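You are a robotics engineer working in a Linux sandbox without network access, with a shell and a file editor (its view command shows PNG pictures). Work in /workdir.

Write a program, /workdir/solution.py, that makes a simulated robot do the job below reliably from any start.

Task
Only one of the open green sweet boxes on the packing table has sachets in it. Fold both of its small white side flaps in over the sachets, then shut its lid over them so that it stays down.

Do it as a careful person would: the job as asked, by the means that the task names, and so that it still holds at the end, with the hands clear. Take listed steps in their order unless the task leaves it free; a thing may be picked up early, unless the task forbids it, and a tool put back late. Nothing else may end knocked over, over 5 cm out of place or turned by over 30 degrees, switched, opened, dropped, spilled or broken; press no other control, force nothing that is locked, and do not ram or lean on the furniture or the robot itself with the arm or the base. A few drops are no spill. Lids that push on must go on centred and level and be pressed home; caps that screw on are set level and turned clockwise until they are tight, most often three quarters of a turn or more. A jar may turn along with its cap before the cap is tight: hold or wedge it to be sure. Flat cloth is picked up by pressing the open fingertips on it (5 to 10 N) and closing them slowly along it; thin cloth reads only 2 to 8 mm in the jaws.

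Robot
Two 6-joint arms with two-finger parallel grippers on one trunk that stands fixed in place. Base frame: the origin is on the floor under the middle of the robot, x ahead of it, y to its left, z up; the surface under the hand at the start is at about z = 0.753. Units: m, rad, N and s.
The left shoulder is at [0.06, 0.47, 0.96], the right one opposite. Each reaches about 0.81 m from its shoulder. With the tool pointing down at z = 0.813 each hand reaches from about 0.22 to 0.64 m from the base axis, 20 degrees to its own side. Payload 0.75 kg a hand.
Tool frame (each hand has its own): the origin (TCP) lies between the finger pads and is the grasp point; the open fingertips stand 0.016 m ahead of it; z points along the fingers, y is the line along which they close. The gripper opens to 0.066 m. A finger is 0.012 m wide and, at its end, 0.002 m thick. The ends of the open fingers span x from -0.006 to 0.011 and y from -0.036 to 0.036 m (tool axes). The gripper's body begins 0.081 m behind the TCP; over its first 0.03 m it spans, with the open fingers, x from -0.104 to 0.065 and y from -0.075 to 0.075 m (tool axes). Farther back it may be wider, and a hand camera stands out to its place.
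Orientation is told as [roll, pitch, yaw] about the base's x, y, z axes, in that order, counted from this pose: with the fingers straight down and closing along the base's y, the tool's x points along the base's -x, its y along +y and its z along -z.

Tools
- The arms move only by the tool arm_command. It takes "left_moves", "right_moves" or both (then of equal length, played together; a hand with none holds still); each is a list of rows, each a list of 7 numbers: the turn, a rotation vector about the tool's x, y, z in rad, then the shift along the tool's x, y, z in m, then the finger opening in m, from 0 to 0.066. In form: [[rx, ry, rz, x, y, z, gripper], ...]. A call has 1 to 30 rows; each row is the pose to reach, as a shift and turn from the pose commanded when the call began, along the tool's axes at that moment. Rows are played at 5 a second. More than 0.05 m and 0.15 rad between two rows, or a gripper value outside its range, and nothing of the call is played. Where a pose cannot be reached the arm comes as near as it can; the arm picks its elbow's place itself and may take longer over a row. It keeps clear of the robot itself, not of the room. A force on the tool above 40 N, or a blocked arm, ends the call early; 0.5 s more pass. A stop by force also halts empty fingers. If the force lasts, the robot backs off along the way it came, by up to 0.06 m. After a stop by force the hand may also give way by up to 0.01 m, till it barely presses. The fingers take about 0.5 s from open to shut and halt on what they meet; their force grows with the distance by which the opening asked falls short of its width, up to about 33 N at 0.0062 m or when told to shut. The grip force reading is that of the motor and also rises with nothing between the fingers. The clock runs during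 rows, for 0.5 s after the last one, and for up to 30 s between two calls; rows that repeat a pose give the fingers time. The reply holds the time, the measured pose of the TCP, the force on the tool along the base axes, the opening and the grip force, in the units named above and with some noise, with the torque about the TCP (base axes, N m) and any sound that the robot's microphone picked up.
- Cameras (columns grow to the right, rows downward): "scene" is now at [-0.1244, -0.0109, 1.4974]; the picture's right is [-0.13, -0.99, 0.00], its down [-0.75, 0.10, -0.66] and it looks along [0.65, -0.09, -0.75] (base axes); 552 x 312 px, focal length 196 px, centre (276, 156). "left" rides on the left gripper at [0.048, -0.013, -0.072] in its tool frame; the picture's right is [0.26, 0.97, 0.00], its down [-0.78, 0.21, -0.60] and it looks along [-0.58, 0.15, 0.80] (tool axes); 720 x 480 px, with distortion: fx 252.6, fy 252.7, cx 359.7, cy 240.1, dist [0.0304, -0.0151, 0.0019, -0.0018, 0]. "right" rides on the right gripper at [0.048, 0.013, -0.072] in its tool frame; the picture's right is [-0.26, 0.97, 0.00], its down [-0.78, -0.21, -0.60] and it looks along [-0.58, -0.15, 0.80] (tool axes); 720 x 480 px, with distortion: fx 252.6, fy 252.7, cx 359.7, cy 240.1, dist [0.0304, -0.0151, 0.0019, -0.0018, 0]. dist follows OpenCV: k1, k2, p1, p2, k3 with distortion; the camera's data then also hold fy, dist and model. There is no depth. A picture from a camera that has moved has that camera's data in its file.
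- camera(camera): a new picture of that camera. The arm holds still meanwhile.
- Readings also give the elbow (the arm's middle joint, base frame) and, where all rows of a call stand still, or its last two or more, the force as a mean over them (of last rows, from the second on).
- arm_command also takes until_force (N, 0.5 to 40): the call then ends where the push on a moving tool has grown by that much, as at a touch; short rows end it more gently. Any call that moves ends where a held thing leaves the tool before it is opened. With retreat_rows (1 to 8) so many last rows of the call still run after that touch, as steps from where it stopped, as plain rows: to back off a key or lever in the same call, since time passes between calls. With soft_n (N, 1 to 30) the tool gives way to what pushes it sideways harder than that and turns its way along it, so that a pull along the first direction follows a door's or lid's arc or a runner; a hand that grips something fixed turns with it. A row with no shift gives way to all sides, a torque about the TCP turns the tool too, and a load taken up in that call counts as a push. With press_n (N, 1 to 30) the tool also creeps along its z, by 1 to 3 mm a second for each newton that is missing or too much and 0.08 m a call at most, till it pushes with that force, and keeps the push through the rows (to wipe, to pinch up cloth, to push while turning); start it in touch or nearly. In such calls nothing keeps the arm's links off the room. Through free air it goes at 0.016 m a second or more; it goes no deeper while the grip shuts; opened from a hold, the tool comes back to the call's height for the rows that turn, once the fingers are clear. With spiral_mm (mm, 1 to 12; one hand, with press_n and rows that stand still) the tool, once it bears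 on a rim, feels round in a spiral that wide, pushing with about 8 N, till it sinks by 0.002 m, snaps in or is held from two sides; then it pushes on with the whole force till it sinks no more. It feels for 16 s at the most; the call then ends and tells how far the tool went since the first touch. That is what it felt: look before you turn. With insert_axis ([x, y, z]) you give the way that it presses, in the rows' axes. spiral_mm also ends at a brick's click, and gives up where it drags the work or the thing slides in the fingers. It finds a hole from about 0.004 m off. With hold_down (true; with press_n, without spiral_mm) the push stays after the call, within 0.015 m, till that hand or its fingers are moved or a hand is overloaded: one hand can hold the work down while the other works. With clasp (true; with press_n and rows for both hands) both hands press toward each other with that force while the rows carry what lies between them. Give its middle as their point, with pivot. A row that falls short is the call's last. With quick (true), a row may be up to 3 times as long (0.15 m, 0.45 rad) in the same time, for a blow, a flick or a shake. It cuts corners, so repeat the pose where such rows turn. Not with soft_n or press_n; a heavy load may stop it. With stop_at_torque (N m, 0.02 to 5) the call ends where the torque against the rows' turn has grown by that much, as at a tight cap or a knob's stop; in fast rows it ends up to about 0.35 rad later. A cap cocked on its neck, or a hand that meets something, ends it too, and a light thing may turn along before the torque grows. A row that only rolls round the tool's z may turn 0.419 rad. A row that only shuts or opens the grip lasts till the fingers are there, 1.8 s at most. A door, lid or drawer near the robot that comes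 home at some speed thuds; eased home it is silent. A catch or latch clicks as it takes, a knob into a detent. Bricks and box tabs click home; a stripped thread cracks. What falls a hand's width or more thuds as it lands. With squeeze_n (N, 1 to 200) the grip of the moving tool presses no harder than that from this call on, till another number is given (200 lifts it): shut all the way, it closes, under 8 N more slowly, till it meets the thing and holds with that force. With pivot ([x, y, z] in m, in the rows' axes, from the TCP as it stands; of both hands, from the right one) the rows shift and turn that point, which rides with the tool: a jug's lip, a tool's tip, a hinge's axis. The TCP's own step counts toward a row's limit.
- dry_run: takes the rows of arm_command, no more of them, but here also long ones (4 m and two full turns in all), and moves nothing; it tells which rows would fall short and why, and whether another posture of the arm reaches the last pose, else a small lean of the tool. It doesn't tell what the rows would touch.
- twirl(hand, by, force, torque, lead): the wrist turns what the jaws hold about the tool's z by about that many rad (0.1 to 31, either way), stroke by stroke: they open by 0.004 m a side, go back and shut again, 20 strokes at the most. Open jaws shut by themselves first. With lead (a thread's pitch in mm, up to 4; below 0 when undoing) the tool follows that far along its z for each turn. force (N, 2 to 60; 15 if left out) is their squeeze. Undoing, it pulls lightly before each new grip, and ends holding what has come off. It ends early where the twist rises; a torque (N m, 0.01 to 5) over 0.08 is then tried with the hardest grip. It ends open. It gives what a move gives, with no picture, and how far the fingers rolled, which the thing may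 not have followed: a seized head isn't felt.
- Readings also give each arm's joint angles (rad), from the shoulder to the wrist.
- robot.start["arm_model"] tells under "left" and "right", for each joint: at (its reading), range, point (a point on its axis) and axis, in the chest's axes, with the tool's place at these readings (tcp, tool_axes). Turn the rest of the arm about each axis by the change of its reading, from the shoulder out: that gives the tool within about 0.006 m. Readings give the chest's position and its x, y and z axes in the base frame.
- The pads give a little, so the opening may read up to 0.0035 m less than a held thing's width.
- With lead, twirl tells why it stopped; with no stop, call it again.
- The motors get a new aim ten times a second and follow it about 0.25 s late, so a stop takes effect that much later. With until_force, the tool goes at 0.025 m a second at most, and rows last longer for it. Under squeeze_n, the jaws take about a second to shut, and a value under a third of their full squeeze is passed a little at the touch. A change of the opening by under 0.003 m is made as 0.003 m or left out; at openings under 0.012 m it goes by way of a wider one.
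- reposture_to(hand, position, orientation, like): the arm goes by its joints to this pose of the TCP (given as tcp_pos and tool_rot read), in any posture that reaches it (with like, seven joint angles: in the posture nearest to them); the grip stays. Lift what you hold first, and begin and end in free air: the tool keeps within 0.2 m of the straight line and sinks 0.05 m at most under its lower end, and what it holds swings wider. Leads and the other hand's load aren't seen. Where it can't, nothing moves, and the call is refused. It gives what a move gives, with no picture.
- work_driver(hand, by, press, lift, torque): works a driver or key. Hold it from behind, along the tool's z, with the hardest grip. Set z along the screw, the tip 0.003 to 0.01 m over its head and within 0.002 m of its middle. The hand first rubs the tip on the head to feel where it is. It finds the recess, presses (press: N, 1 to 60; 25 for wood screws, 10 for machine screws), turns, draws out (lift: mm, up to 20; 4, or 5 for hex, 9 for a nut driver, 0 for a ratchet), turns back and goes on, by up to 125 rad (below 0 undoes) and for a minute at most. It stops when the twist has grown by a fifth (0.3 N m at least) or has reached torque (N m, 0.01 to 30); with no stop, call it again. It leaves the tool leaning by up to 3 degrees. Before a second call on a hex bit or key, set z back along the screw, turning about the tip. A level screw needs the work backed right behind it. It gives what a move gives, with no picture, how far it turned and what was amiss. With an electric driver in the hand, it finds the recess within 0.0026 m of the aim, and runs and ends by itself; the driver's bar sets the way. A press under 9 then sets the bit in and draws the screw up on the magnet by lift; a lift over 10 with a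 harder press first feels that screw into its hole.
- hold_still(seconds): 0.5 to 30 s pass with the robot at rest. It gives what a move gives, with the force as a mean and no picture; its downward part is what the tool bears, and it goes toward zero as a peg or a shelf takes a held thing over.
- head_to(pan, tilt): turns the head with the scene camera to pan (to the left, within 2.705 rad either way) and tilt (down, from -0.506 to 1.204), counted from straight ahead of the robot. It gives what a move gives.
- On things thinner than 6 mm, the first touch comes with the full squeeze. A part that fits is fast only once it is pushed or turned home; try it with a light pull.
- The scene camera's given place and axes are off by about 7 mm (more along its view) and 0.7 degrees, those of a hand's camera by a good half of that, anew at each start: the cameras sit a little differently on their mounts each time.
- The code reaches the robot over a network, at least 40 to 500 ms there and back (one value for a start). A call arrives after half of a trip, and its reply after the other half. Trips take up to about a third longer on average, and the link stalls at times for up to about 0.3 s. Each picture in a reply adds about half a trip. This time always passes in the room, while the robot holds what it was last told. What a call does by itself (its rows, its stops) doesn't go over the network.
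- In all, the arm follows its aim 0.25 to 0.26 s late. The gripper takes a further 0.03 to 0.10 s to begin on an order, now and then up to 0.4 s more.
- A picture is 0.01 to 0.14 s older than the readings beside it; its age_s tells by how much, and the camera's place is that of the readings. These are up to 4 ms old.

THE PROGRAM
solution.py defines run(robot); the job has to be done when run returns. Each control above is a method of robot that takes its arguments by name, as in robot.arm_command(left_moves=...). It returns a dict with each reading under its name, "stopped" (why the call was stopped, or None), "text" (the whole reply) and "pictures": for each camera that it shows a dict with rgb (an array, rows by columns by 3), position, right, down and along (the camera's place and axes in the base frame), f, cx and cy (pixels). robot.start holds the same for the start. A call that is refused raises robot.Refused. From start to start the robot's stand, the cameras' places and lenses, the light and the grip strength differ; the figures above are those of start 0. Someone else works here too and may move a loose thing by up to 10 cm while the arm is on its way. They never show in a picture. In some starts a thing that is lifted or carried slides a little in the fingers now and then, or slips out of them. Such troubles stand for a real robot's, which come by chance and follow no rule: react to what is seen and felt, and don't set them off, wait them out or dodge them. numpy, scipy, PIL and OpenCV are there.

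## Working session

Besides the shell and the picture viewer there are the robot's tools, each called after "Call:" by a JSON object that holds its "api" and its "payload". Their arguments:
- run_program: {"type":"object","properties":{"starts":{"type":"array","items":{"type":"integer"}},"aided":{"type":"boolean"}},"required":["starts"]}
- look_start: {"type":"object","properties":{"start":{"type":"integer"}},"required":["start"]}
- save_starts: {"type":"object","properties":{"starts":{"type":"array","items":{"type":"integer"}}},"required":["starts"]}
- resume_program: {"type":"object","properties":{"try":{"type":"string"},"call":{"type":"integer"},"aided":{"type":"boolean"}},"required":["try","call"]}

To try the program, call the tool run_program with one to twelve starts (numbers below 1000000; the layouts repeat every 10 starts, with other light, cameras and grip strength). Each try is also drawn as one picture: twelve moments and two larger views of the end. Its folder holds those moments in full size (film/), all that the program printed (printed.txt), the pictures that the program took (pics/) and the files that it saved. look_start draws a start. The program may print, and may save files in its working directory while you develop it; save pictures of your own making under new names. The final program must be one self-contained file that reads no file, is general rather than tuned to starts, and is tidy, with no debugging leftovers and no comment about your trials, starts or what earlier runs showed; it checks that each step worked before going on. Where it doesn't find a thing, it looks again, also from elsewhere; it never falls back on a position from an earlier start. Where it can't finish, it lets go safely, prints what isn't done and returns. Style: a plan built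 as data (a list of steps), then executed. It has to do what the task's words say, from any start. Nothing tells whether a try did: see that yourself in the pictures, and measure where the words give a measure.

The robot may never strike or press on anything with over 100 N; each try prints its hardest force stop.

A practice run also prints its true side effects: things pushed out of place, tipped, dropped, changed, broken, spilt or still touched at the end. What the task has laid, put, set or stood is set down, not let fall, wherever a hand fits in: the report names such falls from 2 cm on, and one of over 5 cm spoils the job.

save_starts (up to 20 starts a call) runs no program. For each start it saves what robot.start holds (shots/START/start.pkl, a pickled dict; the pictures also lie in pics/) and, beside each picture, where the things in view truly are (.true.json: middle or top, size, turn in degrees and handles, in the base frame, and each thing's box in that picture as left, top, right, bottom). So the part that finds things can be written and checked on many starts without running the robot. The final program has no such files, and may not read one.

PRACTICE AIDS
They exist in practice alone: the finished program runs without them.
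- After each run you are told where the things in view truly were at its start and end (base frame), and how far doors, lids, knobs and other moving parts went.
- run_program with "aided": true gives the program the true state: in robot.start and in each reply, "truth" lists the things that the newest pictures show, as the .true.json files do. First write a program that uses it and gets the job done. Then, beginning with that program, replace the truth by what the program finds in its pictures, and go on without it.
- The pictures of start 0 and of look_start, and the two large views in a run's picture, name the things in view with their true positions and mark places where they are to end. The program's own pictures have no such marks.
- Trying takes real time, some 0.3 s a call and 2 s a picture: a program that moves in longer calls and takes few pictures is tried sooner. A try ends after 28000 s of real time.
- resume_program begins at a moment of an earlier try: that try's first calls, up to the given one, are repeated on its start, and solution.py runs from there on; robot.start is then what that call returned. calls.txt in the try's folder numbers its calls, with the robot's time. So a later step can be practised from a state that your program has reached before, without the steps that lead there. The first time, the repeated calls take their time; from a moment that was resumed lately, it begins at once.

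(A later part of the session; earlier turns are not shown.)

Call:
{"api": "run_program", "payload": {"starts": [1030,2041,3152,4263,5374,6485]}}

```text
start 1030: the program ran to its end; ended at 131 s after 52 calls; force stops 0; side effects: none; picture: runs/026_start1030/film.png
truly, at the start (base frame, m): left packed box left dust flap middle [0.396, 0.047, 0.835], turned to 60.0 degrees (shut 0.0, open 150.0); left packed box right dust flap middle [0.357, -0.078, 0.835], turned to 60.0 degrees (shut 0.0, open 150.0); left packed box lid middle [0.424, -0.03, 0.879], turned to 88.0 degrees (shut 0.0, open 115.0); left packed box tuck flap middle [0.416, -0.028, 0.939], turned to 62.1 degrees (shut 10.0, open 80.0); packed sweet box middle [0.374, -0.015, 0.792], turned -107.0 degrees; sweet sachet middle [0.376, -0.015, 0.781], turned -17.0 degrees; sweet sachet middle [0.376, -0.015, 0.776], turned -17.0 degrees; sweet sachet middle [0.377, -0.005, 0.77], turned -17.0 degrees; sweet sachet middle [0.377, 0.005, 0.764], turned -17.0 degrees; right packed box left dust flap middle [0.396, -0.171, 0.824], turned to -0.0 degrees (shut 0.0, open 150.0); right packed box tuck flap middle [0.361, -0.244, 0.816], turned to 10.0 degrees (shut 10.0, open 80.0); right packed box lid middle [0.41, -0.229, 0.826], turned to -0.0 degrees (shut 0.0, open 115.0); tuck flap middle [0.457, 0.293, 0.76], turned to -0.3 degrees (shut 0.0, open 90.0); tuck flap middle [0.458, 0.297, 0.76], turned to -0.3 degrees (shut 0.0, open 90.0); packed sweet box middle [0.41, -0.229, 0.792], turned -74.0 degrees; tuck flap middle [0.41, 0.348, 0.766], turned to -0.0 degrees (shut 0.0, open 90.0)
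truly, at the end (base frame, m): left packed box left dust flap middle [0.395, 0.042, 0.824], turned to -0.0 degrees (shut 0.0, open 150.0); left packed box right dust flap middle [0.358, -0.07, 0.824], turned to -0.0 degrees (shut 0.0, open 150.0); left packed box lid middle [0.375, -0.013, 0.826], turned to -0.0 degrees (shut 0.0, open 115.0); right packed box left dust flap middle [0.396, -0.171, 0.824], turned to -0.0 degrees (shut 0.0, open 150.0); right packed box lid middle [0.41, -0.229, 0.826], turned to -0.0 degrees (shut 0.0, open 115.0); left packed box tuck flap middle [0.326, 0.003, 0.816], turned to 9.9 degrees (shut 10.0, open 80.0); packed sweet box middle [0.41, -0.229, 0.792], turned -74.0 degrees; packed sweet box middle [0.374, -0.013, 0.792], turned -108.0 degrees; tuck flap middle [0.457, 0.293, 0.76], turned to -0.3 degrees (shut 0.0, open 90.0); tuck flap middle [0.458, 0.297, 0.76], turned to -0.3 degrees (shut 0.0, open 90.0); tuck flap middle [0.41, 0.348, 0.766], turned to -0.0 degrees (shut 0.0, open 90.0); tuck flap middle [0.425, 0.345, 0.762], turned to 0.0 degrees (shut 0.0, open 90.0); tuck flap middle [0.43, 0.352, 0.765], turned to 0.0 degrees (shut 0.0, open 90.0); lid panel middle [0.463, 0.348, 0.761], turned to 0.8 degrees (shut 0.0, open 90.0); sweet sachet middle [0.554, 0.329, 0.77], turned 34.0 degrees; lid panel middle [0.441, 0.389, 0.768], turned to 0.4 degrees (shut 0.0, open 90.0)
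truly, parts that move: left packed box left dust flap turns from 0 (shut) to 150 (open) degrees: 60 at the start, -0 to 60 on the way, -0 at the end; left packed box right dust flap turns from 0 (shut) to 150 (open) degrees: 60 at the start, -0 to 60 on the way, -0 at the end; left packed box lid turns from 0 (shut) to 115 (open) degrees: 88 at the start, -0 to 88 on the way, -0 at the end; left packed box tuck flap turns from 10 (shut) to 80 (open) degrees: 62.1 at the start, 1.6 to 62.1 on the way, 9.9 at the end; right packed box left dust flap turns from 0 (shut) to 150 (open) degrees: -0 at the start, -0 to -0 on the way, -0 at the end; right packed box tuck flap turns from 10 (shut) to 80 (open) degrees: 10 at the start, 10 to 10 on the way, 10 at the end; right packed box lid turns from 0 (shut) to 115 (open) degrees: -0 at the start, -0 to -0 on the way, -0 at the end; tuck flap turns from 0 (shut) to 90 (open) degrees: -0.3 at the start, -0.3 to -0.3 on the way, -0.3 at the end
done: find the open box with the sachets
done: fold both side flaps in
done: lower the lid part way
done: tuck the lid's tab in
done: press the lid shut

start 2041: the program ran to its end; ended at 115 s after 54 calls; force stops 0; side effects: none; picture: runs/026_start2041/film.png
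truly, at the start (base frame, m): left packed box left dust flap middle [0.363, 0.001, 0.823], turned to 60.0 degrees (shut 0.0, open 150.0); left packed box right dust flap middle [0.316, -0.121, 0.823], turned to 60.0 degrees (shut 0.0, open 150.0); left packed box lid middle [0.385, -0.078, 0.867], turned to 88.0 degrees (shut 0.0, open 115.0); left packed box tuck flap middle [0.378, -0.075, 0.926], turned to 62.1 degrees (shut 10.0, open 80.0); packed sweet box middle [0.337, -0.059, 0.779], turned -111.0 degrees; sweet sachet middle [0.339, -0.06, 0.769], turned -21.0 degrees; sweet sachet middle [0.339, -0.06, 0.763], turned -21.0 degrees; sweet sachet middle [0.34, -0.05, 0.757], turned -21.0 degrees; sweet sachet middle [0.341, -0.04, 0.751], turned -21.0 degrees; right packed box lid middle [0.359, -0.275, 0.813], turned to -0.0 degrees (shut 0.0, open 115.0); right packed box left dust flap middle [0.348, -0.217, 0.812], turned to -0.0 degrees (shut 0.0, open 150.0); right packed box tuck flap middle [0.308, -0.287, 0.803], turned to 10.0 degrees (shut 10.0, open 80.0); packed sweet box middle [0.358, -0.275, 0.779], turned -77.0 degrees; tuck flap middle [0.44, 0.242, 0.747], turned to -0.3 degrees (shut 0.0, open 90.0); tuck flap middle [0.441, 0.246, 0.748], turned to -0.3 degrees (shut 0.0, open 90.0); sweet sachet middle [0.553, -0.096, 0.749], turned -94.0 degrees
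truly, at the end (base frame, m): left packed box left dust flap middle [0.363, 0.006, 0.812], turned to -0.0 degrees (shut 0.0, open 150.0); left packed box right dust flap middle [0.322, -0.106, 0.812], turned to -0.0 degrees (shut 0.0, open 150.0); left packed box lid middle [0.341, -0.049, 0.813], turned to -0.0 degrees (shut 0.0, open 115.0); right packed box left dust flap middle [0.348, -0.217, 0.812], turned to -0.0 degrees (shut 0.0, open 150.0); right packed box tuck flap middle [0.308, -0.287, 0.803], turned to 10.0 degrees (shut 10.0, open 80.0); right packed box lid middle [0.359, -0.275, 0.813], turned to -0.0 degrees (shut 0.0, open 115.0); left packed box tuck flap middle [0.292, -0.032, 0.803], turned to 9.9 degrees (shut 10.0, open 80.0); packed sweet box middle [0.358, -0.275, 0.779], turned -77.0 degrees; packed sweet box middle [0.34, -0.049, 0.779], turned -110.0 degrees; tuck flap middle [0.44, 0.242, 0.747], turned to -0.3 degrees (shut 0.0, open 90.0); tuck flap middle [0.441, 0.246, 0.748], turned to -0.3 degrees (shut 0.0, open 90.0); tuck flap middle [0.397, 0.3, 0.753], turned to -0.0 degrees (shut 0.0, open 90.0); tuck flap middle [0.412, 0.297, 0.75], turned to 0.0 degrees (shut 0.0, open 90.0); tuck flap middle [0.417, 0.304, 0.752], turned to 0.0 degrees (shut 0.0, open 90.0); lid panel middle [0.45, 0.297, 0.749], turned to 0.8 degrees (shut 0.0, open 90.0); sweet sachet middle [0.539, 0.272, 0.757], turned 30.0 degrees
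truly, parts that move: left packed box left dust flap turns from 0 (shut) to 150 (open) degrees: 60 at the start, -0 to 60 on the way, -0 at the end; left packed box right dust flap turns from 0 (shut) to 150 (open) degrees: 60 at the start, -0 to 60 on the way, -0 at the end; left packed box lid turns from 0 (shut) to 115 (open) degrees: 88 at the start, -0 to 88 on the way, -0 at the end; left packed box tuck flap turns from 10 (shut) to 80 (open) degrees: 62.1 at the start, 2.5 to 62.1 on the way, 9.9 at the end; right packed box lid turns from 0 (shut) to 115 (open) degrees: -0 at the start, -0 to -0 on the way, -0 at the end; right packed box left dust flap turns from 0 (shut) to 150 (open) degrees: -0 at the start, -0 to -0 on the way, -0 at the end; right packed box tuck flap turns from 10 (shut) to 80 (open) degrees: 10 at the start, 10 to 10 on the way, 10 at the end; tuck flap turns from 0 (shut) to 90 (open) degrees: -0.3 at the start, -0.3 to -0.3 on the way, -0.3 at the end
done: find the open box with the sachets
done: fold both side flaps in
done: lower the lid part way
done: tuck the lid's tab in
done: press the lid shut

start 3152: the program ran to its end; ended at 127 s after 56 calls; force stops 0; side effects: none; picture: runs/026_start3152/film.png
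truly, at the start (base frame, m): left packed box left dust flap middle [0.427, 0.022, 0.827], turned to 60.0 degrees (shut 0.0, open 150.0); left packed box right dust flap middle [0.403, -0.107, 0.827], turned to 60.0 degrees (shut 0.0, open 150.0); left packed box lid middle [0.463, -0.052, 0.87], turned to 88.0 degrees (shut 0.0, open 115.0); left packed box tuck flap middle [0.455, -0.05, 0.93], turned to 62.1 degrees (shut 10.0, open 80.0); right packed box tuck flap middle [0.425, -0.271, 0.807], turned to 10.0 degrees (shut 10.0, open 80.0); right packed box left dust flap middle [0.452, -0.195, 0.815], turned to -0.0 degrees (shut 0.0, open 150.0); right packed box lid middle [0.473, -0.251, 0.817], turned to -0.0 degrees (shut 0.0, open 115.0); packed sweet box middle [0.412, -0.042, 0.783], turned -101.0 degrees; sweet sachet middle [0.414, -0.042, 0.772], turned -10.0 degrees; sweet sachet middle [0.414, -0.042, 0.767], turned -10.0 degrees; sweet sachet middle [0.414, -0.032, 0.761], turned -10.0 degrees; sweet sachet middle [0.413, -0.022, 0.755], turned -10.0 degrees; packed sweet box middle [0.473, -0.251, 0.783], turned -67.0 degrees; tuck flap middle [0.459, 0.273, 0.751], turned to -0.3 degrees (shut 0.0, open 90.0); tuck flap middle [0.459, 0.277, 0.751], turned to -0.3 degrees (shut 0.0, open 90.0); tuck flap middle [0.406, 0.322, 0.757], turned to -0.0 degrees (shut 0.0, open 90.0)
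truly, at the end (base frame, m): left packed box left dust flap middle [0.425, 0.014, 0.815], turned to -0.0 degrees (shut 0.0, open 150.0); left packed box right dust flap middle [0.405, -0.103, 0.815], turned to -0.0 degrees (shut 0.0, open 150.0); left packed box lid middle [0.413, -0.044, 0.817], turned to -0.0 degrees (shut 0.0, open 115.0); right packed box left dust flap middle [0.452, -0.195, 0.815], turned to -0.0 degrees (shut 0.0, open 150.0); right packed box tuck flap middle [0.425, -0.271, 0.807], turned to 10.0 degrees (shut 10.0, open 80.0); right packed box lid middle [0.473, -0.251, 0.817], turned to -0.0 degrees (shut 0.0, open 115.0); left packed box tuck flap middle [0.362, -0.035, 0.807], turned to 9.9 degrees (shut 10.0, open 80.0); packed sweet box middle [0.473, -0.251, 0.783], turned -67.0 degrees; packed sweet box middle [0.413, -0.044, 0.783], turned -100.0 degrees; tuck flap middle [0.459, 0.273, 0.751], turned to -0.3 degrees (shut 0.0, open 90.0); tuck flap middle [0.459, 0.277, 0.751], turned to -0.3 degrees (shut 0.0, open 90.0); tuck flap middle [0.406, 0.322, 0.757], turned to -0.0 degrees (shut 0.0, open 90.0); tuck flap middle [0.421, 0.322, 0.753], turned to 0.0 degrees (shut 0.0, open 90.0); tuck flap middle [0.426, 0.329, 0.756], turned to 0.0 degrees (shut 0.0, open 90.0); lid panel middle [0.459, 0.328, 0.752], turned to 0.8 degrees (shut 0.0, open 90.0); sweet sachet middle [0.551, 0.32, 0.761], turned 40.0 degrees
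truly, parts that move: left packed box left dust flap turns from 0 (shut) to 150 (open) degrees: 60 at the start, -0 to 60 on the way, -0 at the end; left packed box right dust flap turns from 0 (shut) to 150 (open) degrees: 60 at the start, -0 to 60 on the way, -0 at the end; left packed box lid turns from 0 (shut) to 115 (open) degrees: 88 at the start, -0 to 88 on the way, -0 at the end; left packed box tuck flap turns from 10 (shut) to 80 (open) degrees: 62.1 at the start, 1.5 to 62.1 on the way, 9.9 at the end; right packed box tuck flap turns from 10 (shut) to 80 (open) degrees: 10 at the start, 10 to 10 on the way, 10 at the end; right packed box left dust flap turns from 0 (shut) to 150 (open) degrees: -0 at the start, -0 to -0 on the way, -0 at the end; right packed box lid turns from 0 (shut) to 115 (open) degrees: -0 at the start, -0 to -0 on the way, -0 at the end; tuck flap turns from 0 (shut) to 90 (open) degrees: -0.3 at the start, -0.3 to -0.3 on the way, -0.3 at the end
done: find the open box with the sachets
done: fold both side flaps in
done: lower the lid part way
done: tuck the lid's tab in
done: press the lid shut

start 4263: the program ran to its end; ended at 125 s after 56 calls; force stops 0; side effects: none; picture: runs/026_start4263/film.png
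truly, at the start (base frame, m): left packed box left dust flap middle [0.43, 0.055, 0.823], turned to 60.0 degrees (shut 0.0, open 150.0); left packed box right dust flap middle [0.404, -0.074, 0.823], turned to 60.0 degrees (shut 0.0, open 150.0); left packed box lid middle [0.465, -0.019, 0.867], turned to 88.0 degrees (shut 0.0, open 115.0); left packed box tuck flap middle [0.457, -0.018, 0.926], turned to 62.1 degrees (shut 10.0, open 80.0); right packed box left dust flap middle [0.452, -0.163, 0.812], turned to -0.0 degrees (shut 0.0, open 150.0); right packed box tuck flap middle [0.425, -0.238, 0.804], turned to 10.0 degrees (shut 10.0, open 80.0); right packed box lid middle [0.473, -0.219, 0.813], turned to -0.0 degrees (shut 0.0, open 115.0); packed sweet box middle [0.472, -0.219, 0.78], turned -68.0 degrees; packed sweet box middle [0.414, -0.009, 0.78], turned -101.0 degrees; sweet sachet middle [0.416, -0.01, 0.769], turned -11.0 degrees; sweet sachet middle [0.416, -0.01, 0.763], turned -11.0 degrees; sweet sachet middle [0.416, 0.0, 0.758], turned -11.0 degrees; sweet sachet middle [0.415, 0.01, 0.752], turned -11.0 degrees; tuck flap middle [0.464, 0.305, 0.747], turned to -0.3 degrees (shut 0.0, open 90.0); tuck flap middle [0.465, 0.309, 0.748], turned to -0.3 degrees (shut 0.0, open 90.0); tuck flap middle [0.412, 0.355, 0.754], turned to -0.0 degrees (shut 0.0, open 90.0)
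truly, at the end (base frame, m): left packed box left dust flap middle [0.43, 0.052, 0.812], turned to -0.0 degrees (shut 0.0, open 150.0); left packed box right dust flap middle [0.409, -0.065, 0.812], turned to -0.0 degrees (shut 0.0, open 150.0); left packed box lid middle [0.418, -0.006, 0.813], turned to -0.0 degrees (shut 0.0, open 115.0); right packed box left dust flap middle [0.452, -0.163, 0.812], turned to -0.0 degrees (shut 0.0, open 150.0); right packed box tuck flap middle [0.425, -0.238, 0.804], turned to 10.0 degrees (shut 10.0, open 80.0); right packed box lid middle [0.473, -0.219, 0.813], turned to -0.0 degrees (shut 0.0, open 115.0); left packed box tuck flap middle [0.367, 0.003, 0.804], turned to 9.9 degrees (shut 10.0, open 80.0); packed sweet box middle [0.472, -0.219, 0.78], turned -68.0 degrees; packed sweet box middle [0.417, -0.006, 0.78], turned -100.0 degrees; tuck flap middle [0.464, 0.305, 0.747], turned to -0.3 degrees (shut 0.0, open 90.0); tuck flap middle [0.465, 0.309, 0.748], turned to -0.3 degrees (shut 0.0, open 90.0); tuck flap middle [0.412, 0.355, 0.754], turned to -0.0 degrees (shut 0.0, open 90.0); tuck flap middle [0.427, 0.354, 0.75], turned to 0.0 degrees (shut 0.0, open 90.0); tuck flap middle [0.432, 0.362, 0.752], turned to 0.0 degrees (shut 0.0, open 90.0); lid panel middle [0.465, 0.36, 0.749], turned to 0.8 degrees (shut 0.0, open 90.0); sweet sachet middle [0.557, 0.351, 0.757], turned 40.0 degrees
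truly, parts that move: left packed box left dust flap turns from 0 (shut) to 150 (open) degrees: 60 at the start, -0 to 60 on the way, -0 at the end; left packed box right dust flap turns from 0 (shut) to 150 (open) degrees: 60 at the start, -0 to 60 on the way, -0 at the end; left packed box lid turns from 0 (shut) to 115 (open) degrees: 88 at the start, -0 to 88 on the way, -0 at the end; left packed box tuck flap turns from 10 (shut) to 80 (open) degrees: 62.1 at the start, 3.7 to 62.1 on the way, 9.9 at the end; right packed box left dust flap turns from 0 (shut) to 150 (open) degrees: -0 at the start, -0 to -0 on the way, -0 at the end; right packed box tuck flap turns from 10 (shut) to 80 (open) degrees: 10 at the start, 10 to 10 on the way, 10 at the end; right packed box lid turns from 0 (shut) to 115 (open) degrees: -0 at the start, -0 to -0 on the way, -0 at the end; tuck flap turns from 0 (shut) to 90 (open) degrees: -0.3 at the start, -0.3 to -0.3 on the way, -0.3 at the end
done: find the open box with the sachets
done: fold both side flaps in
done: lower the lid part way
done: tuck the lid's tab in
done: press the lid shut

start 5374: the program ran to its end; ended at 116 s after 52 calls; force stops 0; side effects: none; picture: runs/026_start5374/film.png
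truly, at the start (base frame, m): left packed box left dust flap middle [0.398, 0.125, 0.834], turned to 60.0 degrees (shut 0.0, open 150.0); left packed box right dust flap middle [0.378, -0.005, 0.834], turned to 60.0 degrees (shut 0.0, open 150.0); left packed box lid middle [0.437, 0.052, 0.877], turned to 88.0 degrees (shut 0.0, open 115.0); left packed box tuck flap middle [0.429, 0.054, 0.937], turned to 62.1 degrees (shut 10.0, open 80.0); right packed box left dust flap middle [0.431, -0.091, 0.822], turned to -0.0 degrees (shut 0.0, open 150.0); right packed box tuck flap middle [0.407, -0.168, 0.814], turned to 10.0 degrees (shut 10.0, open 80.0); right packed box lid middle [0.454, -0.146, 0.824], turned to -0.0 degrees (shut 0.0, open 115.0); packed sweet box middle [0.454, -0.146, 0.79], turned -65.0 degrees; packed sweet box middle [0.385, 0.06, 0.79], turned -98.0 degrees; sweet sachet middle [0.388, 0.06, 0.78], turned -8.0 degrees; sweet sachet middle [0.388, 0.06, 0.774], turned -8.0 degrees; sweet sachet middle [0.387, 0.07, 0.768], turned -8.0 degrees; sweet sachet middle [0.386, 0.08, 0.762], turned -8.0 degrees; sweet sachet middle [0.574, -0.191, 0.76], turned 153.0 degrees; sweet sachet middle [0.614, -0.072, 0.766], turned -45.0 degrees; sweet sachet middle [0.62, 0.018, 0.778], turned -61.0 degrees
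truly, at the end (base frame, m): left packed box left dust flap middle [0.398, 0.12, 0.822], turned to -0.0 degrees (shut 0.0, open 150.0); left packed box right dust flap middle [0.383, 0.002, 0.822], turned to -0.0 degrees (shut 0.0, open 150.0); left packed box lid middle [0.388, 0.061, 0.824], turned to -0.0 degrees (shut 0.0, open 115.0); right packed box left dust flap middle [0.431, -0.091, 0.822], turned to -0.0 degrees (shut 0.0, open 150.0); right packed box tuck flap middle [0.407, -0.168, 0.814], turned to 10.0 degrees (shut 10.0, open 80.0); right packed box lid middle [0.454, -0.146, 0.824], turned to -0.0 degrees (shut 0.0, open 115.0); left packed box tuck flap middle [0.337, 0.068, 0.814], turned to 9.9 degrees (shut 10.0, open 80.0); packed sweet box middle [0.454, -0.146, 0.79], turned -65.0 degrees; packed sweet box middle [0.387, 0.061, 0.79], turned -97.0 degrees; tuck flap middle [0.42, 0.377, 0.758], turned to -0.3 degrees (shut 0.0, open 90.0); tuck flap middle [0.42, 0.381, 0.759], turned to -0.3 degrees (shut 0.0, open 90.0); tuck flap middle [0.365, 0.424, 0.764], turned to -0.0 degrees (shut 0.0, open 90.0); tuck flap middle [0.38, 0.424, 0.76], turned to 0.0 degrees (shut 0.0, open 90.0); tuck flap middle [0.384, 0.431, 0.763], turned to 0.0 degrees (shut 0.0, open 90.0); lid panel middle [0.418, 0.432, 0.759], turned to 0.8 degrees (shut 0.0, open 90.0); sweet sachet middle [0.51, 0.427, 0.768], turned 42.0 degrees
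truly, parts that move: left packed box left dust flap turns from 0 (shut) to 150 (open) degrees: 60 at the start, -0 to 60 on the way, -0 at the end; left packed box right dust flap turns from 0 (shut) to 150 (open) degrees: 60 at the start, -0 to 60 on the way, -0 at the end; left packed box lid turns from 0 (shut) to 115 (open) degrees: 88 at the start, -0 to 88 on the way, -0 at the end; left packed box tuck flap turns from 10 (shut) to 80 (open) degrees: 62.1 at the start, 3.6 to 62.1 on the way, 9.9 at the end; right packed box left dust flap turns from 0 (shut) to 150 (open) degrees: -0 at the start, -0 to -0 on the way, -0 at the end; right packed box tuck flap turns from 10 (shut) to 80 (open) degrees: 10 at the start, 10 to 10 on the way, 10 at the end; right packed box lid turns from 0 (shut) to 115 (open) degrees: -0 at the start, -0 to -0 on the way, -0 at the end; tuck flap turns from 0 (shut) to 90 (open) degrees: -0.3 at the start, -0.3 to -0.3 on the way, -0.3 at the end
done: find the open box with the sachets
done: fold both side flaps in
done: lower the lid part way
done: tuck the lid's tab in
done: press the lid shut

start 6485: the program ran to its end; ended at 116 s after 55 calls; force stops 0; side effects: none; picture: runs/026_start6485/film.png
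truly, at the start (base frame, m): left packed box left dust flap middle [0.384, 0.045, 0.823], turned to 60.0 degrees (shut 0.0, open 150.0); left packed box right dust flap middle [0.35, -0.082, 0.823], turned to 60.0 degrees (shut 0.0, open 150.0); left packed box lid middle [0.414, -0.031, 0.867], turned to 88.0 degrees (shut 0.0, open 115.0); left packed box tuck flap middle [0.407, -0.029, 0.926], turned to 62.1 degrees (shut 10.0, open 80.0); right packed box left dust flap middle [0.393, -0.174, 0.812], turned to -0.0 degrees (shut 0.0, open 150.0); right packed box lid middle [0.41, -0.231, 0.813], turned to -0.0 degrees (shut 0.0, open 115.0); right packed box tuck flap middle [0.361, -0.247, 0.803], turned to 10.0 degrees (shut 10.0, open 80.0); packed sweet box middle [0.409, -0.231, 0.779], turned -71.0 degrees; packed sweet box middle [0.364, -0.018, 0.779], turned -105.0 degrees; sweet sachet middle [0.367, -0.019, 0.769], turned -15.0 degrees; sweet sachet middle [0.367, -0.019, 0.763], turned -15.0 degrees; sweet sachet middle [0.367, -0.009, 0.757], turned -15.0 degrees; sweet sachet middle [0.367, 0.001, 0.751], turned -15.0 degrees; sweet sachet middle [0.524, -0.288, 0.749], turned 147.0 degrees; tuck flap middle [0.434, 0.293, 0.747], turned to -0.3 degrees (shut 0.0, open 90.0); tape hub middle [0.463, -0.442, 0.819], turned -166.0 degrees
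truly, at the end (base frame, m): left packed box left dust flap middle [0.382, 0.04, 0.812], turned to -0.0 degrees (shut 0.0, open 150.0); left packed box right dust flap middle [0.35, -0.074, 0.812], turned to -0.0 degrees (shut 0.0, open 150.0); left packed box lid middle [0.364, -0.016, 0.813], turned to -0.0 degrees (shut 0.0, open 115.0); right packed box left dust flap middle [0.393, -0.174, 0.812], turned to -0.0 degrees (shut 0.0, open 150.0); right packed box tuck flap middle [0.361, -0.247, 0.803], turned to 10.0 degrees (shut 10.0, open 80.0); right packed box lid middle [0.41, -0.231, 0.813], turned to -0.0 degrees (shut 0.0, open 115.0); left packed box tuck flap middle [0.314, -0.002, 0.803], turned to 9.9 degrees (shut 10.0, open 80.0); packed sweet box middle [0.409, -0.231, 0.779], turned -71.0 degrees; packed sweet box middle [0.363, -0.016, 0.779], turned -106.0 degrees; tuck flap middle [0.434, 0.293, 0.747], turned to -0.3 degrees (shut 0.0, open 90.0); tuck flap middle [0.435, 0.297, 0.748], turned to -0.3 degrees (shut 0.0, open 90.0); tuck flap middle [0.385, 0.346, 0.753], turned to -0.0 degrees (shut 0.0, open 90.0); tuck flap middle [0.4, 0.344, 0.75], turned to 0.0 degrees (shut 0.0, open 90.0); tuck flap middle [0.405, 0.351, 0.752], turned to 0.0 degrees (shut 0.0, open 90.0); lid panel middle [0.438, 0.348, 0.749], turned to 0.8 degrees (shut 0.0, open 90.0); sweet sachet middle [0.529, 0.333, 0.757], turned 36.0 degrees
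truly, parts that move: left packed box left dust flap turns from 0 (shut) to 150 (open) degrees: 60 at the start, -0 to 60 on the way, -0 at the end; left packed box right dust flap turns from 0 (shut) to 150 (open) degrees: 60 at the start, -0 to 60 on the way, -0 at the end; left packed box lid turns from 0 (shut) to 115 (open) degrees: 88 at the start, -0 to 88 on the way, -0 at the end; left packed box tuck flap turns from 10 (shut) to 80 (open) degrees: 62.1 at the start, 1.8 to 62.1 on the way, 9.9 at the end; right packed box left dust flap turns from 0 (shut) to 150 (open) degrees: -0 at the start, -0 to -0 on the way, -0 at the end; right packed box lid turns from 0 (shut) to 115 (open) degrees: -0 at the start, -0 to -0 on the way, -0 at the end; right packed box tuck flap turns from 10 (shut) to 80 (open) degrees: 10 at the start, 10 to 10 on the way, 10 at the end; tuck flap turns from 0 (shut) to 90 (open) degrees: -0.3 at the start, -0.3 to -0.3 on the way, -0.3 at the end
done: find the open box with the sachets
done: fold both side flaps in
done: lower the lid part way
done: tuck the lid's tab in
done: press the lid shut
```

```bash
cd /workdir && cp solution.py dev/final_026.py
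```

```text
(no output)
```

Call:
{"api": "run_program", "payload": {"starts": [7596,86007,97118,108229,219331,320442]}}

```text
start 7596: the program ran to its end; ended at 134 s after 54 calls; force stops 0; side effects: none; picture: runs/027_start7596/film.png
truly, at the start (base frame, m): left packed box left dust flap middle [0.423, 0.042, 0.827], turned to 60.0 degrees (shut 0.0, open 150.0); left packed box right dust flap middle [0.399, -0.087, 0.827], turned to 60.0 degrees (shut 0.0, open 150.0); left packed box lid middle [0.459, -0.032, 0.871], turned to 88.0 degrees (shut 0.0, open 115.0); left packed box tuck flap middle [0.451, -0.03, 0.93], turned to 62.1 degrees (shut 10.0, open 80.0); packed sweet box middle [0.408, -0.022, 0.784], turned -101.0 degrees; sweet sachet middle [0.41, -0.023, 0.773], turned -10.0 degrees; sweet sachet middle [0.41, -0.023, 0.767], turned -10.0 degrees; sweet sachet middle [0.41, -0.013, 0.762], turned -10.0 degrees; sweet sachet middle [0.409, -0.003, 0.756], turned -10.0 degrees; right packed box left dust flap middle [0.448, -0.175, 0.816], turned to -0.0 degrees (shut 0.0, open 150.0); right packed box tuck flap middle [0.422, -0.251, 0.808], turned to 10.0 degrees (shut 10.0, open 80.0); tuck flap middle [0.454, 0.293, 0.751], turned to -0.3 degrees (shut 0.0, open 90.0); tuck flap middle [0.454, 0.297, 0.752], turned to -0.3 degrees (shut 0.0, open 90.0); right packed box lid middle [0.47, -0.231, 0.817], turned to -0.0 degrees (shut 0.0, open 115.0); tuck flap middle [0.401, 0.342, 0.758], turned to -0.0 degrees (shut 0.0, open 90.0); tuck flap middle [0.416, 0.341, 0.754], turned to 0.0 degrees (shut 0.0, open 90.0)
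truly, at the end (base frame, m): left packed box left dust flap middle [0.424, 0.036, 0.816], turned to -0.0 degrees (shut 0.0, open 150.0); left packed box right dust flap middle [0.403, -0.081, 0.816], turned to -0.0 degrees (shut 0.0, open 150.0); left packed box lid middle [0.411, -0.023, 0.817], turned to -0.0 degrees (shut 0.0, open 115.0); right packed box left dust flap middle [0.448, -0.175, 0.816], turned to -0.0 degrees (shut 0.0, open 150.0); right packed box tuck flap middle [0.422, -0.251, 0.808], turned to 10.0 degrees (shut 10.0, open 80.0); right packed box lid middle [0.47, -0.231, 0.817], turned to -0.0 degrees (shut 0.0, open 115.0); left packed box tuck flap middle [0.36, -0.013, 0.808], turned to 9.9 degrees (shut 10.0, open 80.0); packed sweet box middle [0.469, -0.231, 0.784], turned -67.0 degrees; packed sweet box middle [0.411, -0.022, 0.784], turned -100.0 degrees; tuck flap middle [0.454, 0.293, 0.751], turned to -0.3 degrees (shut 0.0, open 90.0); tuck flap middle [0.454, 0.297, 0.752], turned to -0.3 degrees (shut 0.0, open 90.0); tuck flap middle [0.401, 0.342, 0.758], turned to -0.0 degrees (shut 0.0, open 90.0); tuck flap middle [0.416, 0.341, 0.754], turned to 0.0 degrees (shut 0.0, open 90.0); tuck flap middle [0.421, 0.349, 0.756], turned to 0.0 degrees (shut 0.0, open 90.0); lid panel middle [0.454, 0.348, 0.753], turned to 0.8 degrees (shut 0.0, open 90.0); sweet sachet middle [0.546, 0.34, 0.761], turned 40.0 degrees
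truly, parts that move: left packed box left dust flap turns from 0 (shut) to 150 (open) degrees: 60 at the start, -0 to 60 on the way, -0 at the end; left packed box right dust flap turns from 0 (shut) to 150 (open) degrees: 60 at the start, -0 to 60 on the way, -0 at the end; left packed box lid turns from 0 (shut) to 115 (open) degrees: 88 at the start, -0 to 88 on the way, -0 at the end; left packed box tuck flap turns from 10 (shut) to 80 (open) degrees: 62.1 at the start, 0.6 to 62.1 on the way, 9.9 at the end; right packed box left dust flap turns from 0 (shut) to 150 (open) degrees: -0 at the start, -0 to -0 on the way, -0 at the end; right packed box tuck flap turns from 10 (shut) to 80 (open) degrees: 10 at the start, 10 to 10 on the way, 10 at the end; tuck flap turns from 0 (shut) to 90 (open) degrees: -0.3 at the start, -0.3 to -0.3 on the way, -0.3 at the end; tuck flap turns from 0 (shut) to 90 (open) degrees: -0.3 at the start, -0.3 to -0.3 on the way, -0.3 at the end
done: find the open box with the sachets
done: fold both side flaps in
done: lower the lid part way
done: tuck the lid's tab in
done: press the lid shut

start 86007: the program ran to its end; ended at 126 s after 52 calls; force stops 0; side effects: none; picture: runs/027_start86007/film.png
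truly, at the start (base frame, m): left packed box left dust flap middle [0.395, 0.047, 0.819], turned to 60.0 degrees (shut 0.0, open 150.0); left packed box right dust flap middle [0.37, -0.081, 0.819], turned to 60.0 degrees (shut 0.0, open 150.0); left packed box lid middle [0.431, -0.026, 0.862], turned to 88.0 degrees (shut 0.0, open 115.0); left packed box tuck flap middle [0.423, -0.025, 0.922], turned to 62.1 degrees (shut 10.0, open 80.0); right packed box left dust flap middle [0.419, -0.17, 0.807], turned to -0.0 degrees (shut 0.0, open 150.0); right packed box lid middle [0.441, -0.225, 0.809], turned to -0.0 degrees (shut 0.0, open 115.0); right packed box tuck flap middle [0.393, -0.246, 0.799], turned to 10.0 degrees (shut 10.0, open 80.0); packed sweet box middle [0.44, -0.226, 0.775], turned -67.0 degrees; packed sweet box middle [0.38, -0.017, 0.775], turned -101.0 degrees; sweet sachet middle [0.382, -0.017, 0.765], turned -11.0 degrees; sweet sachet middle [0.382, -0.017, 0.759], turned -11.0 degrees; sweet sachet middle [0.382, -0.007, 0.753], turned -11.0 degrees; sweet sachet middle [0.381, 0.003, 0.747], turned -11.0 degrees; tuck flap middle [0.427, 0.299, 0.743], turned to -0.3 degrees (shut 0.0, open 90.0); tuck flap middle [0.427, 0.302, 0.744], turned to -0.3 degrees (shut 0.0, open 90.0); sweet sachet middle [0.559, -0.275, 0.745], turned 151.0 degrees
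truly, at the end (base frame, m): left packed box left dust flap middle [0.394, 0.044, 0.807], turned to -0.0 degrees (shut 0.0, open 150.0); left packed box right dust flap middle [0.374, -0.073, 0.807], turned to -0.0 degrees (shut 0.0, open 150.0); left packed box lid middle [0.382, -0.014, 0.809], turned to -0.0 degrees (shut 0.0, open 115.0); right packed box left dust flap middle [0.419, -0.17, 0.807], turned to -0.0 degrees (shut 0.0, open 150.0); right packed box tuck flap middle [0.393, -0.246, 0.799], turned to 10.0 degrees (shut 10.0, open 80.0); right packed box lid middle [0.441, -0.225, 0.809], turned to -0.0 degrees (shut 0.0, open 115.0); left packed box tuck flap middle [0.331, -0.005, 0.799], turned to 9.9 degrees (shut 10.0, open 80.0); packed sweet box middle [0.44, -0.226, 0.775], turned -67.0 degrees; packed sweet box middle [0.381, -0.014, 0.775], turned -100.0 degrees; tuck flap middle [0.427, 0.299, 0.743], turned to -0.3 degrees (shut 0.0, open 90.0); tuck flap middle [0.427, 0.302, 0.744], turned to -0.3 degrees (shut 0.0, open 90.0); tuck flap middle [0.374, 0.348, 0.749], turned to -0.0 degrees (shut 0.0, open 90.0); tuck flap middle [0.389, 0.347, 0.745], turned to 0.0 degrees (shut 0.0, open 90.0); tuck flap middle [0.394, 0.355, 0.748], turned to 0.0 degrees (shut 0.0, open 90.0); lid panel middle [0.427, 0.354, 0.744], turned to 0.8 degrees (shut 0.0, open 90.0); sweet sachet middle [0.519, 0.345, 0.753], turned 40.0 degrees
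truly, parts that move: left packed box left dust flap turns from 0 (shut) to 150 (open) degrees: 60 at the start, -0 to 60 on the way, -0 at the end; left packed box right dust flap turns from 0 (shut) to 150 (open) degrees: 60 at the start, -0 to 60 on the way, -0 at the end; left packed box lid turns from 0 (shut) to 115 (open) degrees: 88 at the start, -0 to 88 on the way, -0 at the end; left packed box tuck flap turns from 10 (shut) to 80 (open) degrees: 62.1 at the start, 3.8 to 62.1 on the way, 9.9 at the end; right packed box left dust flap turns from 0 (shut) to 150 (open) degrees: -0 at the start, -0 to -0 on the way, -0 at the end; right packed box lid turns from 0 (shut) to 115 (open) degrees: -0 at the start, -0 to -0 on the way, -0 at the end; right packed box tuck flap turns from 10 (shut) to 80 (open) degrees: 10 at the start, 10 to 10 on the way, 10 at the end; tuck flap turns from 0 (shut) to 90 (open) degrees: -0.3 at the start, -0.3 to -0.3 on the way, -0.3 at the end
done: find the open box with the sachets
done: fold both side flaps in
done: lower the lid part way
done: tuck the lid's tab in
done: press the lid shut

start 97118: the program ran to its end; ended at 118 s after 56 calls; force stops 0; side effects: none; picture: runs/027_start97118/film.png
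truly, at the start (base frame, m): left packed box left dust flap middle [0.414, 0.103, 0.817], turned to 60.0 degrees (shut 0.0, open 150.0); left packed box right dust flap middle [0.387, -0.026, 0.817], turned to 60.0 degrees (shut 0.0, open 150.0); left packed box lid middle [0.449, 0.028, 0.861], turned to 88.0 degrees (shut 0.0, open 115.0); left packed box tuck flap middle [0.441, 0.03, 0.92], turned to 62.1 degrees (shut 10.0, open 80.0); right packed box left dust flap middle [0.435, -0.115, 0.805], turned to -0.0 degrees (shut 0.0, open 150.0); right packed box tuck flap middle [0.407, -0.19, 0.797], turned to 10.0 degrees (shut 10.0, open 80.0); right packed box lid middle [0.455, -0.171, 0.807], turned to -0.0 degrees (shut 0.0, open 115.0); packed sweet box middle [0.398, 0.039, 0.773], turned -102.0 degrees; sweet sachet middle [0.4, 0.039, 0.763], turned -12.0 degrees; sweet sachet middle [0.4, 0.039, 0.757], turned -12.0 degrees; sweet sachet middle [0.4, 0.049, 0.751], turned -12.0 degrees; sweet sachet middle [0.4, 0.059, 0.745], turned -12.0 degrees; tuck flap middle [0.451, 0.353, 0.741], turned to -0.3 degrees (shut 0.0, open 90.0); tuck flap middle [0.452, 0.357, 0.742], turned to -0.3 degrees (shut 0.0, open 90.0); packed sweet box middle [0.454, -0.171, 0.773], turned -68.0 degrees; tuck flap middle [0.4, 0.403, 0.747], turned to -0.0 degrees (shut 0.0, open 90.0)
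truly, at the end (base frame, m): left packed box left dust flap middle [0.416, 0.101, 0.805], turned to -0.0 degrees (shut 0.0, open 150.0); left packed box right dust flap middle [0.391, -0.016, 0.805], turned to -0.0 degrees (shut 0.0, open 150.0); left packed box lid middle [0.401, 0.043, 0.807], turned to -0.0 degrees (shut 0.0, open 115.0); right packed box left dust flap middle [0.435, -0.115, 0.805], turned to -0.0 degrees (shut 0.0, open 150.0); right packed box tuck flap middle [0.407, -0.19, 0.797], turned to 10.0 degrees (shut 10.0, open 80.0); right packed box lid middle [0.455, -0.171, 0.807], turned to -0.0 degrees (shut 0.0, open 115.0); left packed box tuck flap middle [0.351, 0.053, 0.797], turned to 9.9 degrees (shut 10.0, open 80.0); packed sweet box middle [0.454, -0.171, 0.773], turned -68.0 degrees; packed sweet box middle [0.401, 0.043, 0.773], turned -102.0 degrees; tuck flap middle [0.451, 0.353, 0.741], turned to -0.3 degrees (shut 0.0, open 90.0); tuck flap middle [0.452, 0.357, 0.742], turned to -0.3 degrees (shut 0.0, open 90.0); tuck flap middle [0.4, 0.403, 0.747], turned to -0.0 degrees (shut 0.0, open 90.0); tuck flap middle [0.415, 0.402, 0.743], turned to 0.0 degrees (shut 0.0, open 90.0); tuck flap middle [0.419, 0.41, 0.746], turned to 0.0 degrees (shut 0.0, open 90.0); lid panel middle [0.452, 0.408, 0.743], turned to 0.8 degrees (shut 0.0, open 90.0); sweet sachet middle [0.545, 0.398, 0.751], turned 39.0 degrees
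truly, parts that move: left packed box left dust flap turns from 0 (shut) to 150 (open) degrees: 60 at the start, -0 to 60 on the way, -0 at the end; left packed box right dust flap turns from 0 (shut) to 150 (open) degrees: 60 at the start, -0 to 60 on the way, -0 at the end; left packed box lid turns from 0 (shut) to 115 (open) degrees: 88 at the start, -0 to 88 on the way, -0 at the end; left packed box tuck flap turns from 10 (shut) to 80 (open) degrees: 62.1 at the start, 1.6 to 62.1 on the way, 9.9 at the end; right packed box left dust flap turns from 0 (shut) to 150 (open) degrees: -0 at the start, -0 to -0 on the way, -0 at the end; right packed box tuck flap turns from 10 (shut) to 80 (open) degrees: 10 at the start, 10 to 10 on the way, 10 at the end; right packed box lid turns from 0 (shut) to 115 (open) degrees: -0 at the start, -0 to -0 on the way, -0 at the end; tuck flap turns from 0 (shut) to 90 (open) degrees: -0.3 at the start, -0.3 to -0.3 on the way, -0.3 at the end
done: find the open box with the sachets
done: fold both side flaps in
done: lower the lid part way
done: tuck the lid's tab in
done: press the lid shut

start 108229: the program ran to its end; ended at 124 s after 55 calls; force stops 0; side effects: none; picture: runs/027_start108229/film.png
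truly, at the start (base frame, m): left packed box left dust flap middle [0.381, 0.059, 0.831], turned to 60.0 degrees (shut 0.0, open 150.0); left packed box right dust flap middle [0.354, -0.069, 0.831], turned to 60.0 degrees (shut 0.0, open 150.0); left packed box lid middle [0.416, -0.015, 0.874], turned to 88.0 degrees (shut 0.0, open 115.0); left packed box tuck flap middle [0.408, -0.013, 0.934], turned to 62.1 degrees (shut 10.0, open 80.0); right packed box left dust flap middle [0.402, -0.158, 0.819], turned to -0.0 degrees (shut 0.0, open 150.0); right packed box lid middle [0.422, -0.214, 0.821], turned to -0.0 degrees (shut 0.0, open 115.0); right packed box tuck flap middle [0.374, -0.233, 0.811], turned to 10.0 degrees (shut 10.0, open 80.0); packed sweet box middle [0.421, -0.214, 0.787], turned -68.0 degrees; packed sweet box middle [0.365, -0.004, 0.787], turned -102.0 degrees; sweet sachet middle [0.367, -0.005, 0.776], turned -12.0 degrees; sweet sachet middle [0.367, -0.005, 0.771], turned -12.0 degrees; sweet sachet middle [0.367, 0.005, 0.765], turned -12.0 degrees; sweet sachet middle [0.366, 0.015, 0.759], turned -12.0 degrees; tuck flap middle [0.417, 0.31, 0.755], turned to -0.3 degrees (shut 0.0, open 90.0); tuck flap middle [0.418, 0.314, 0.755], turned to -0.3 degrees (shut 0.0, open 90.0); tuck flap middle [0.366, 0.36, 0.761], turned to -0.0 degrees (shut 0.0, open 90.0)
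truly, at the end (base frame, m): left packed box left dust flap middle [0.381, 0.051, 0.819], turned to -0.0 degrees (shut 0.0, open 150.0); left packed box right dust flap middle [0.358, -0.065, 0.819], turned to -0.0 degrees (shut 0.0, open 150.0); left packed box lid middle [0.367, -0.007, 0.821], turned to -0.0 degrees (shut 0.0, open 115.0); right packed box left dust flap middle [0.402, -0.158, 0.819], turned to -0.0 degrees (shut 0.0, open 150.0); right packed box tuck flap middle [0.374, -0.233, 0.811], turned to 10.0 degrees (shut 10.0, open 80.0); right packed box lid middle [0.422, -0.214, 0.821], turned to -0.0 degrees (shut 0.0, open 115.0); left packed box tuck flap middle [0.316, 0.003, 0.811], turned to 10.0 degrees (shut 10.0, open 80.0); packed sweet box middle [0.421, -0.214, 0.787], turned -68.0 degrees; packed sweet box middle [0.367, -0.007, 0.787], turned -101.0 degrees; tuck flap middle [0.417, 0.31, 0.755], turned to -0.3 degrees (shut 0.0, open 90.0); tuck flap middle [0.418, 0.314, 0.755], turned to -0.3 degrees (shut 0.0, open 90.0); tuck flap middle [0.366, 0.36, 0.761], turned to -0.0 degrees (shut 0.0, open 90.0); tuck flap middle [0.381, 0.359, 0.757], turned to 0.0 degrees (shut 0.0, open 90.0); tuck flap middle [0.385, 0.367, 0.76], turned to 0.0 degrees (shut 0.0, open 90.0); lid panel middle [0.418, 0.365, 0.756], turned to 0.8 degrees (shut 0.0, open 90.0); sweet sachet middle [0.51, 0.355, 0.765], turned 39.0 degrees
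truly, parts that move: left packed box left dust flap turns from 0 (shut) to 150 (open) degrees: 60 at the start, -0 to 60 on the way, -0 at the end; left packed box right dust flap turns from 0 (shut) to 150 (open) degrees: 60 at the start, -0 to 60 on the way, -0 at the end; left packed box lid turns from 0 (shut) to 115 (open) degrees: 88 at the start, -0 to 88 on the way, -0 at the end; left packed box tuck flap turns from 10 (shut) to 80 (open) degrees: 62.1 at the start, 2 to 62.1 on the way, 10 at the end; right packed box left dust flap turns from 0 (shut) to 150 (open) degrees: -0 at the start, -0 to -0 on the way, -0 at the end; right packed box lid turns from 0 (shut) to 115 (open) degrees: -0 at the start, -0 to -0 on the way, -0 at the end; right packed box tuck flap turns from 10 (shut) to 80 (open) degrees: 10 at the start, 10 to 10 on the way, 10 at the end; tuck flap turns from 0 (shut) to 90 (open) degrees: -0.3 at the start, -0.3 to -0.3 on the way, -0.3 at the end
done: find the open box with the sachets
done: fold both side flaps in
done: lower the lid part way
done: tuck the lid's tab in
done: press the lid shut

start 219331: the program ran to its end; ended at 131 s after 55 calls; force stops 0; side effects: none; picture: runs/027_start219331/film.png
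truly, at the start (base frame, m): left packed box left dust flap middle [0.413, -0.005, 0.833], turned to 60.0 degrees (shut 0.0, open 150.0); left packed box right dust flap middle [0.365, -0.127, 0.833], turned to 60.0 degrees (shut 0.0, open 150.0); left packed box lid middle [0.435, -0.084, 0.877], turned to 88.0 degrees (shut 0.0, open 115.0); left packed box tuck flap middle [0.427, -0.081, 0.936], turned to 62.1 degrees (shut 10.0, open 80.0); right packed box left dust flap middle [0.398, -0.223, 0.822], turned to -0.0 degrees (shut 0.0, open 150.0); right packed box tuck flap middle [0.358, -0.293, 0.814], turned to 10.0 degrees (shut 10.0, open 80.0); right packed box lid middle [0.408, -0.281, 0.823], turned to -0.0 degrees (shut 0.0, open 115.0); packed sweet box middle [0.408, -0.281, 0.79], turned -77.0 degrees; packed sweet box middle [0.386, -0.065, 0.79], turned -111.0 degrees; sweet sachet middle [0.389, -0.066, 0.779], turned -21.0 degrees; sweet sachet middle [0.389, -0.066, 0.773], turned -21.0 degrees; sweet sachet middle [0.39, -0.056, 0.768], turned -21.0 degrees; sweet sachet middle [0.391, -0.046, 0.762], turned -21.0 degrees; tuck flap middle [0.447, 0.294, 0.764], turned to -0.0 degrees (shut 0.0, open 90.0); tuck flap middle [0.49, 0.236, 0.757], turned to -0.3 degrees (shut 0.0, open 90.0); tuck flap middle [0.491, 0.24, 0.758], turned to -0.3 degrees (shut 0.0, open 90.0)
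truly, at the end (base frame, m): left packed box left dust flap middle [0.412, -0.007, 0.822], turned to -0.0 degrees (shut 0.0, open 150.0); left packed box right dust flap middle [0.373, -0.119, 0.822], turned to -0.0 degrees (shut 0.0, open 150.0); left packed box lid middle [0.39, -0.062, 0.823], turned to -0.0 degrees (shut 0.0, open 115.0); right packed box left dust flap middle [0.398, -0.223, 0.822], turned to -0.0 degrees (shut 0.0, open 150.0); right packed box tuck flap middle [0.358, -0.293, 0.814], turned to 10.0 degrees (shut 10.0, open 80.0); right packed box lid middle [0.408, -0.281, 0.823], turned to -0.0 degrees (shut 0.0, open 115.0); left packed box tuck flap middle [0.341, -0.045, 0.814], turned to 9.9 degrees (shut 10.0, open 80.0); packed sweet box middle [0.408, -0.281, 0.79], turned -77.0 degrees; packed sweet box middle [0.39, -0.062, 0.79], turned -109.0 degrees; tuck flap middle [0.49, 0.236, 0.757], turned to -0.3 degrees (shut 0.0, open 90.0); tuck flap middle [0.491, 0.24, 0.758], turned to -0.3 degrees (shut 0.0, open 90.0); tuck flap middle [0.447, 0.294, 0.764], turned to -0.0 degrees (shut 0.0, open 90.0); tuck flap middle [0.461, 0.291, 0.76], turned to 0.0 degrees (shut 0.0, open 90.0); tuck flap middle [0.467, 0.297, 0.762], turned to 0.0 degrees (shut 0.0, open 90.0); lid panel middle [0.5, 0.29, 0.759], turned to 0.8 degrees (shut 0.0, open 90.0); sweet sachet middle [0.589, 0.265, 0.767], turned 30.0 degrees
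truly, parts that move: left packed box left dust flap turns from 0 (shut) to 150 (open) degrees: 60 at the start, -0 to 60 on the way, -0 at the end; left packed box right dust flap turns from 0 (shut) to 150 (open) degrees: 60 at the start, -0 to 60 on the way, -0 at the end; left packed box lid turns from 0 (shut) to 115 (open) degrees: 88 at the start, -0 to 88.9 on the way, -0 at the end; left packed box tuck flap turns from 10 (shut) to 80 (open) degrees: 62.1 at the start, 2 to 62.1 on the way, 9.9 at the end; right packed box left dust flap turns from 0 (shut) to 150 (open) degrees: -0 at the start, -0 to -0 on the way, -0 at the end; right packed box tuck flap turns from 10 (shut) to 80 (open) degrees: 10 at the start, 10 to 10 on the way, 10 at the end; right packed box lid turns from 0 (shut) to 115 (open) degrees: -0 at the start, -0 to -0 on the way, -0 at the end; tuck flap turns from 0 (shut) to 90 (open) degrees: -0 at the start, -0 to -0 on the way, -0 at the end
done: find the open box with the sachets
done: fold both side flaps in
done: lower the lid part way
done: tuck the lid's tab in
done: press the lid shut

start 320442: the program ran to its end; ended at 126 s after 54 calls; force stops 0; side effects: none; picture: runs/027_start320442/film.png
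truly, at the start (base frame, m): left packed box left dust flap middle [0.427, 0.022, 0.822], turned to 60.0 degrees (shut 0.0, open 150.0); left packed box right dust flap middle [0.403, -0.107, 0.822], turned to 60.0 degrees (shut 0.0, open 150.0); left packed box lid middle [0.463, -0.052, 0.866], turned to 88.0 degrees (shut 0.0, open 115.0); left packed box tuck flap middle [0.455, -0.05, 0.925], turned to 62.1 degrees (shut 10.0, open 80.0); packed sweet box middle [0.412, -0.042, 0.779], turned -101.0 degrees; sweet sachet middle [0.414, -0.042, 0.768], turned -10.0 degrees; sweet sachet middle [0.414, -0.042, 0.762], turned -10.0 degrees; sweet sachet middle [0.414, -0.032, 0.757], turned -10.0 degrees; sweet sachet middle [0.413, -0.022, 0.751], turned -10.0 degrees; tuck flap middle [0.459, 0.273, 0.746], turned to -0.3 degrees (shut 0.0, open 90.0); tuck flap middle [0.459, 0.277, 0.747], turned to -0.3 degrees (shut 0.0, open 90.0); right packed box left dust flap middle [0.452, -0.195, 0.811], turned to -0.0 degrees (shut 0.0, open 150.0); tuck flap middle [0.406, 0.322, 0.753], turned to -0.0 degrees (shut 0.0, open 90.0); right packed box tuck flap middle [0.425, -0.271, 0.803], turned to 10.0 degrees (shut 10.0, open 80.0); tuck flap middle [0.421, 0.322, 0.749], turned to 0.0 degrees (shut 0.0, open 90.0); tuck flap middle [0.426, 0.329, 0.751], turned to 0.0 degrees (shut 0.0, open 90.0)
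truly, at the end (base frame, m): left packed box left dust flap middle [0.425, 0.014, 0.811], turned to -0.0 degrees (shut 0.0, open 150.0); left packed box right dust flap middle [0.401, -0.102, 0.811], turned to -0.0 degrees (shut 0.0, open 150.0); left packed box lid middle [0.411, -0.044, 0.812], turned to -0.0 degrees (shut 0.0, open 115.0); right packed box left dust flap middle [0.452, -0.195, 0.811], turned to -0.0 degrees (shut 0.0, open 150.0); right packed box tuck flap middle [0.425, -0.271, 0.803], turned to 10.0 degrees (shut 10.0, open 80.0); right packed box lid middle [0.473, -0.251, 0.812], turned to -0.0 degrees (shut 0.0, open 115.0); left packed box tuck flap middle [0.36, -0.033, 0.803], turned to 9.9 degrees (shut 10.0, open 80.0); packed sweet box middle [0.473, -0.251, 0.779], turned -67.0 degrees; packed sweet box middle [0.41, -0.044, 0.779], turned -102.0 degrees; tuck flap middle [0.459, 0.273, 0.746], turned to -0.3 degrees (shut 0.0, open 90.0); tuck flap middle [0.459, 0.277, 0.747], turned to -0.3 degrees (shut 0.0, open 90.0); tuck flap middle [0.406, 0.322, 0.753], turned to -0.0 degrees (shut 0.0, open 90.0); tuck flap middle [0.421, 0.322, 0.749], turned to 0.0 degrees (shut 0.0, open 90.0); tuck flap middle [0.426, 0.329, 0.751], turned to 0.0 degrees (shut 0.0, open 90.0); lid panel middle [0.459, 0.328, 0.748], turned to 0.8 degrees (shut 0.0, open 90.0); sweet sachet middle [0.551, 0.32, 0.756], turned 40.0 degrees
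truly, parts that move: left packed box left dust flap turns from 0 (shut) to 150 (open) degrees: 60 at the start, -0 to 60 on the way, -0 at the end; left packed box right dust flap turns from 0 (shut) to 150 (open) degrees: 60 at the start, -0 to 60 on the way, -0 at the end; left packed box lid turns from 0 (shut) to 115 (open) degrees: 88 at the start, -0 to 88 on the way, -0 at the end; left packed box tuck flap turns from 10 (shut) to 80 (open) degrees: 62.1 at the start, 2.3 to 62.1 on the way, 9.9 at the end; tuck flap turns from 0 (shut) to 90 (open) degrees: -0.3 at the start, -0.3 to -0.3 on the way, -0.3 at the end; tuck flap turns from 0 (shut) to 90 (open) degrees: -0.3 at the start, -0.3 to -0.3 on the way, -0.3 at the end; right packed box left dust flap turns from 0 (shut) to 150 (open) degrees: -0 at the start, -0 to -0 on the way, -0 at the end; tuck flap turns from 0 (shut) to 90 (open) degrees: -0 at the start, -0 to -0 on the way, -0 at the end
done: find the open box with the sachets
done: fold both side flaps in
done: lower the lid part way
done: tuck the lid's tab in
done: press the lid shut
```

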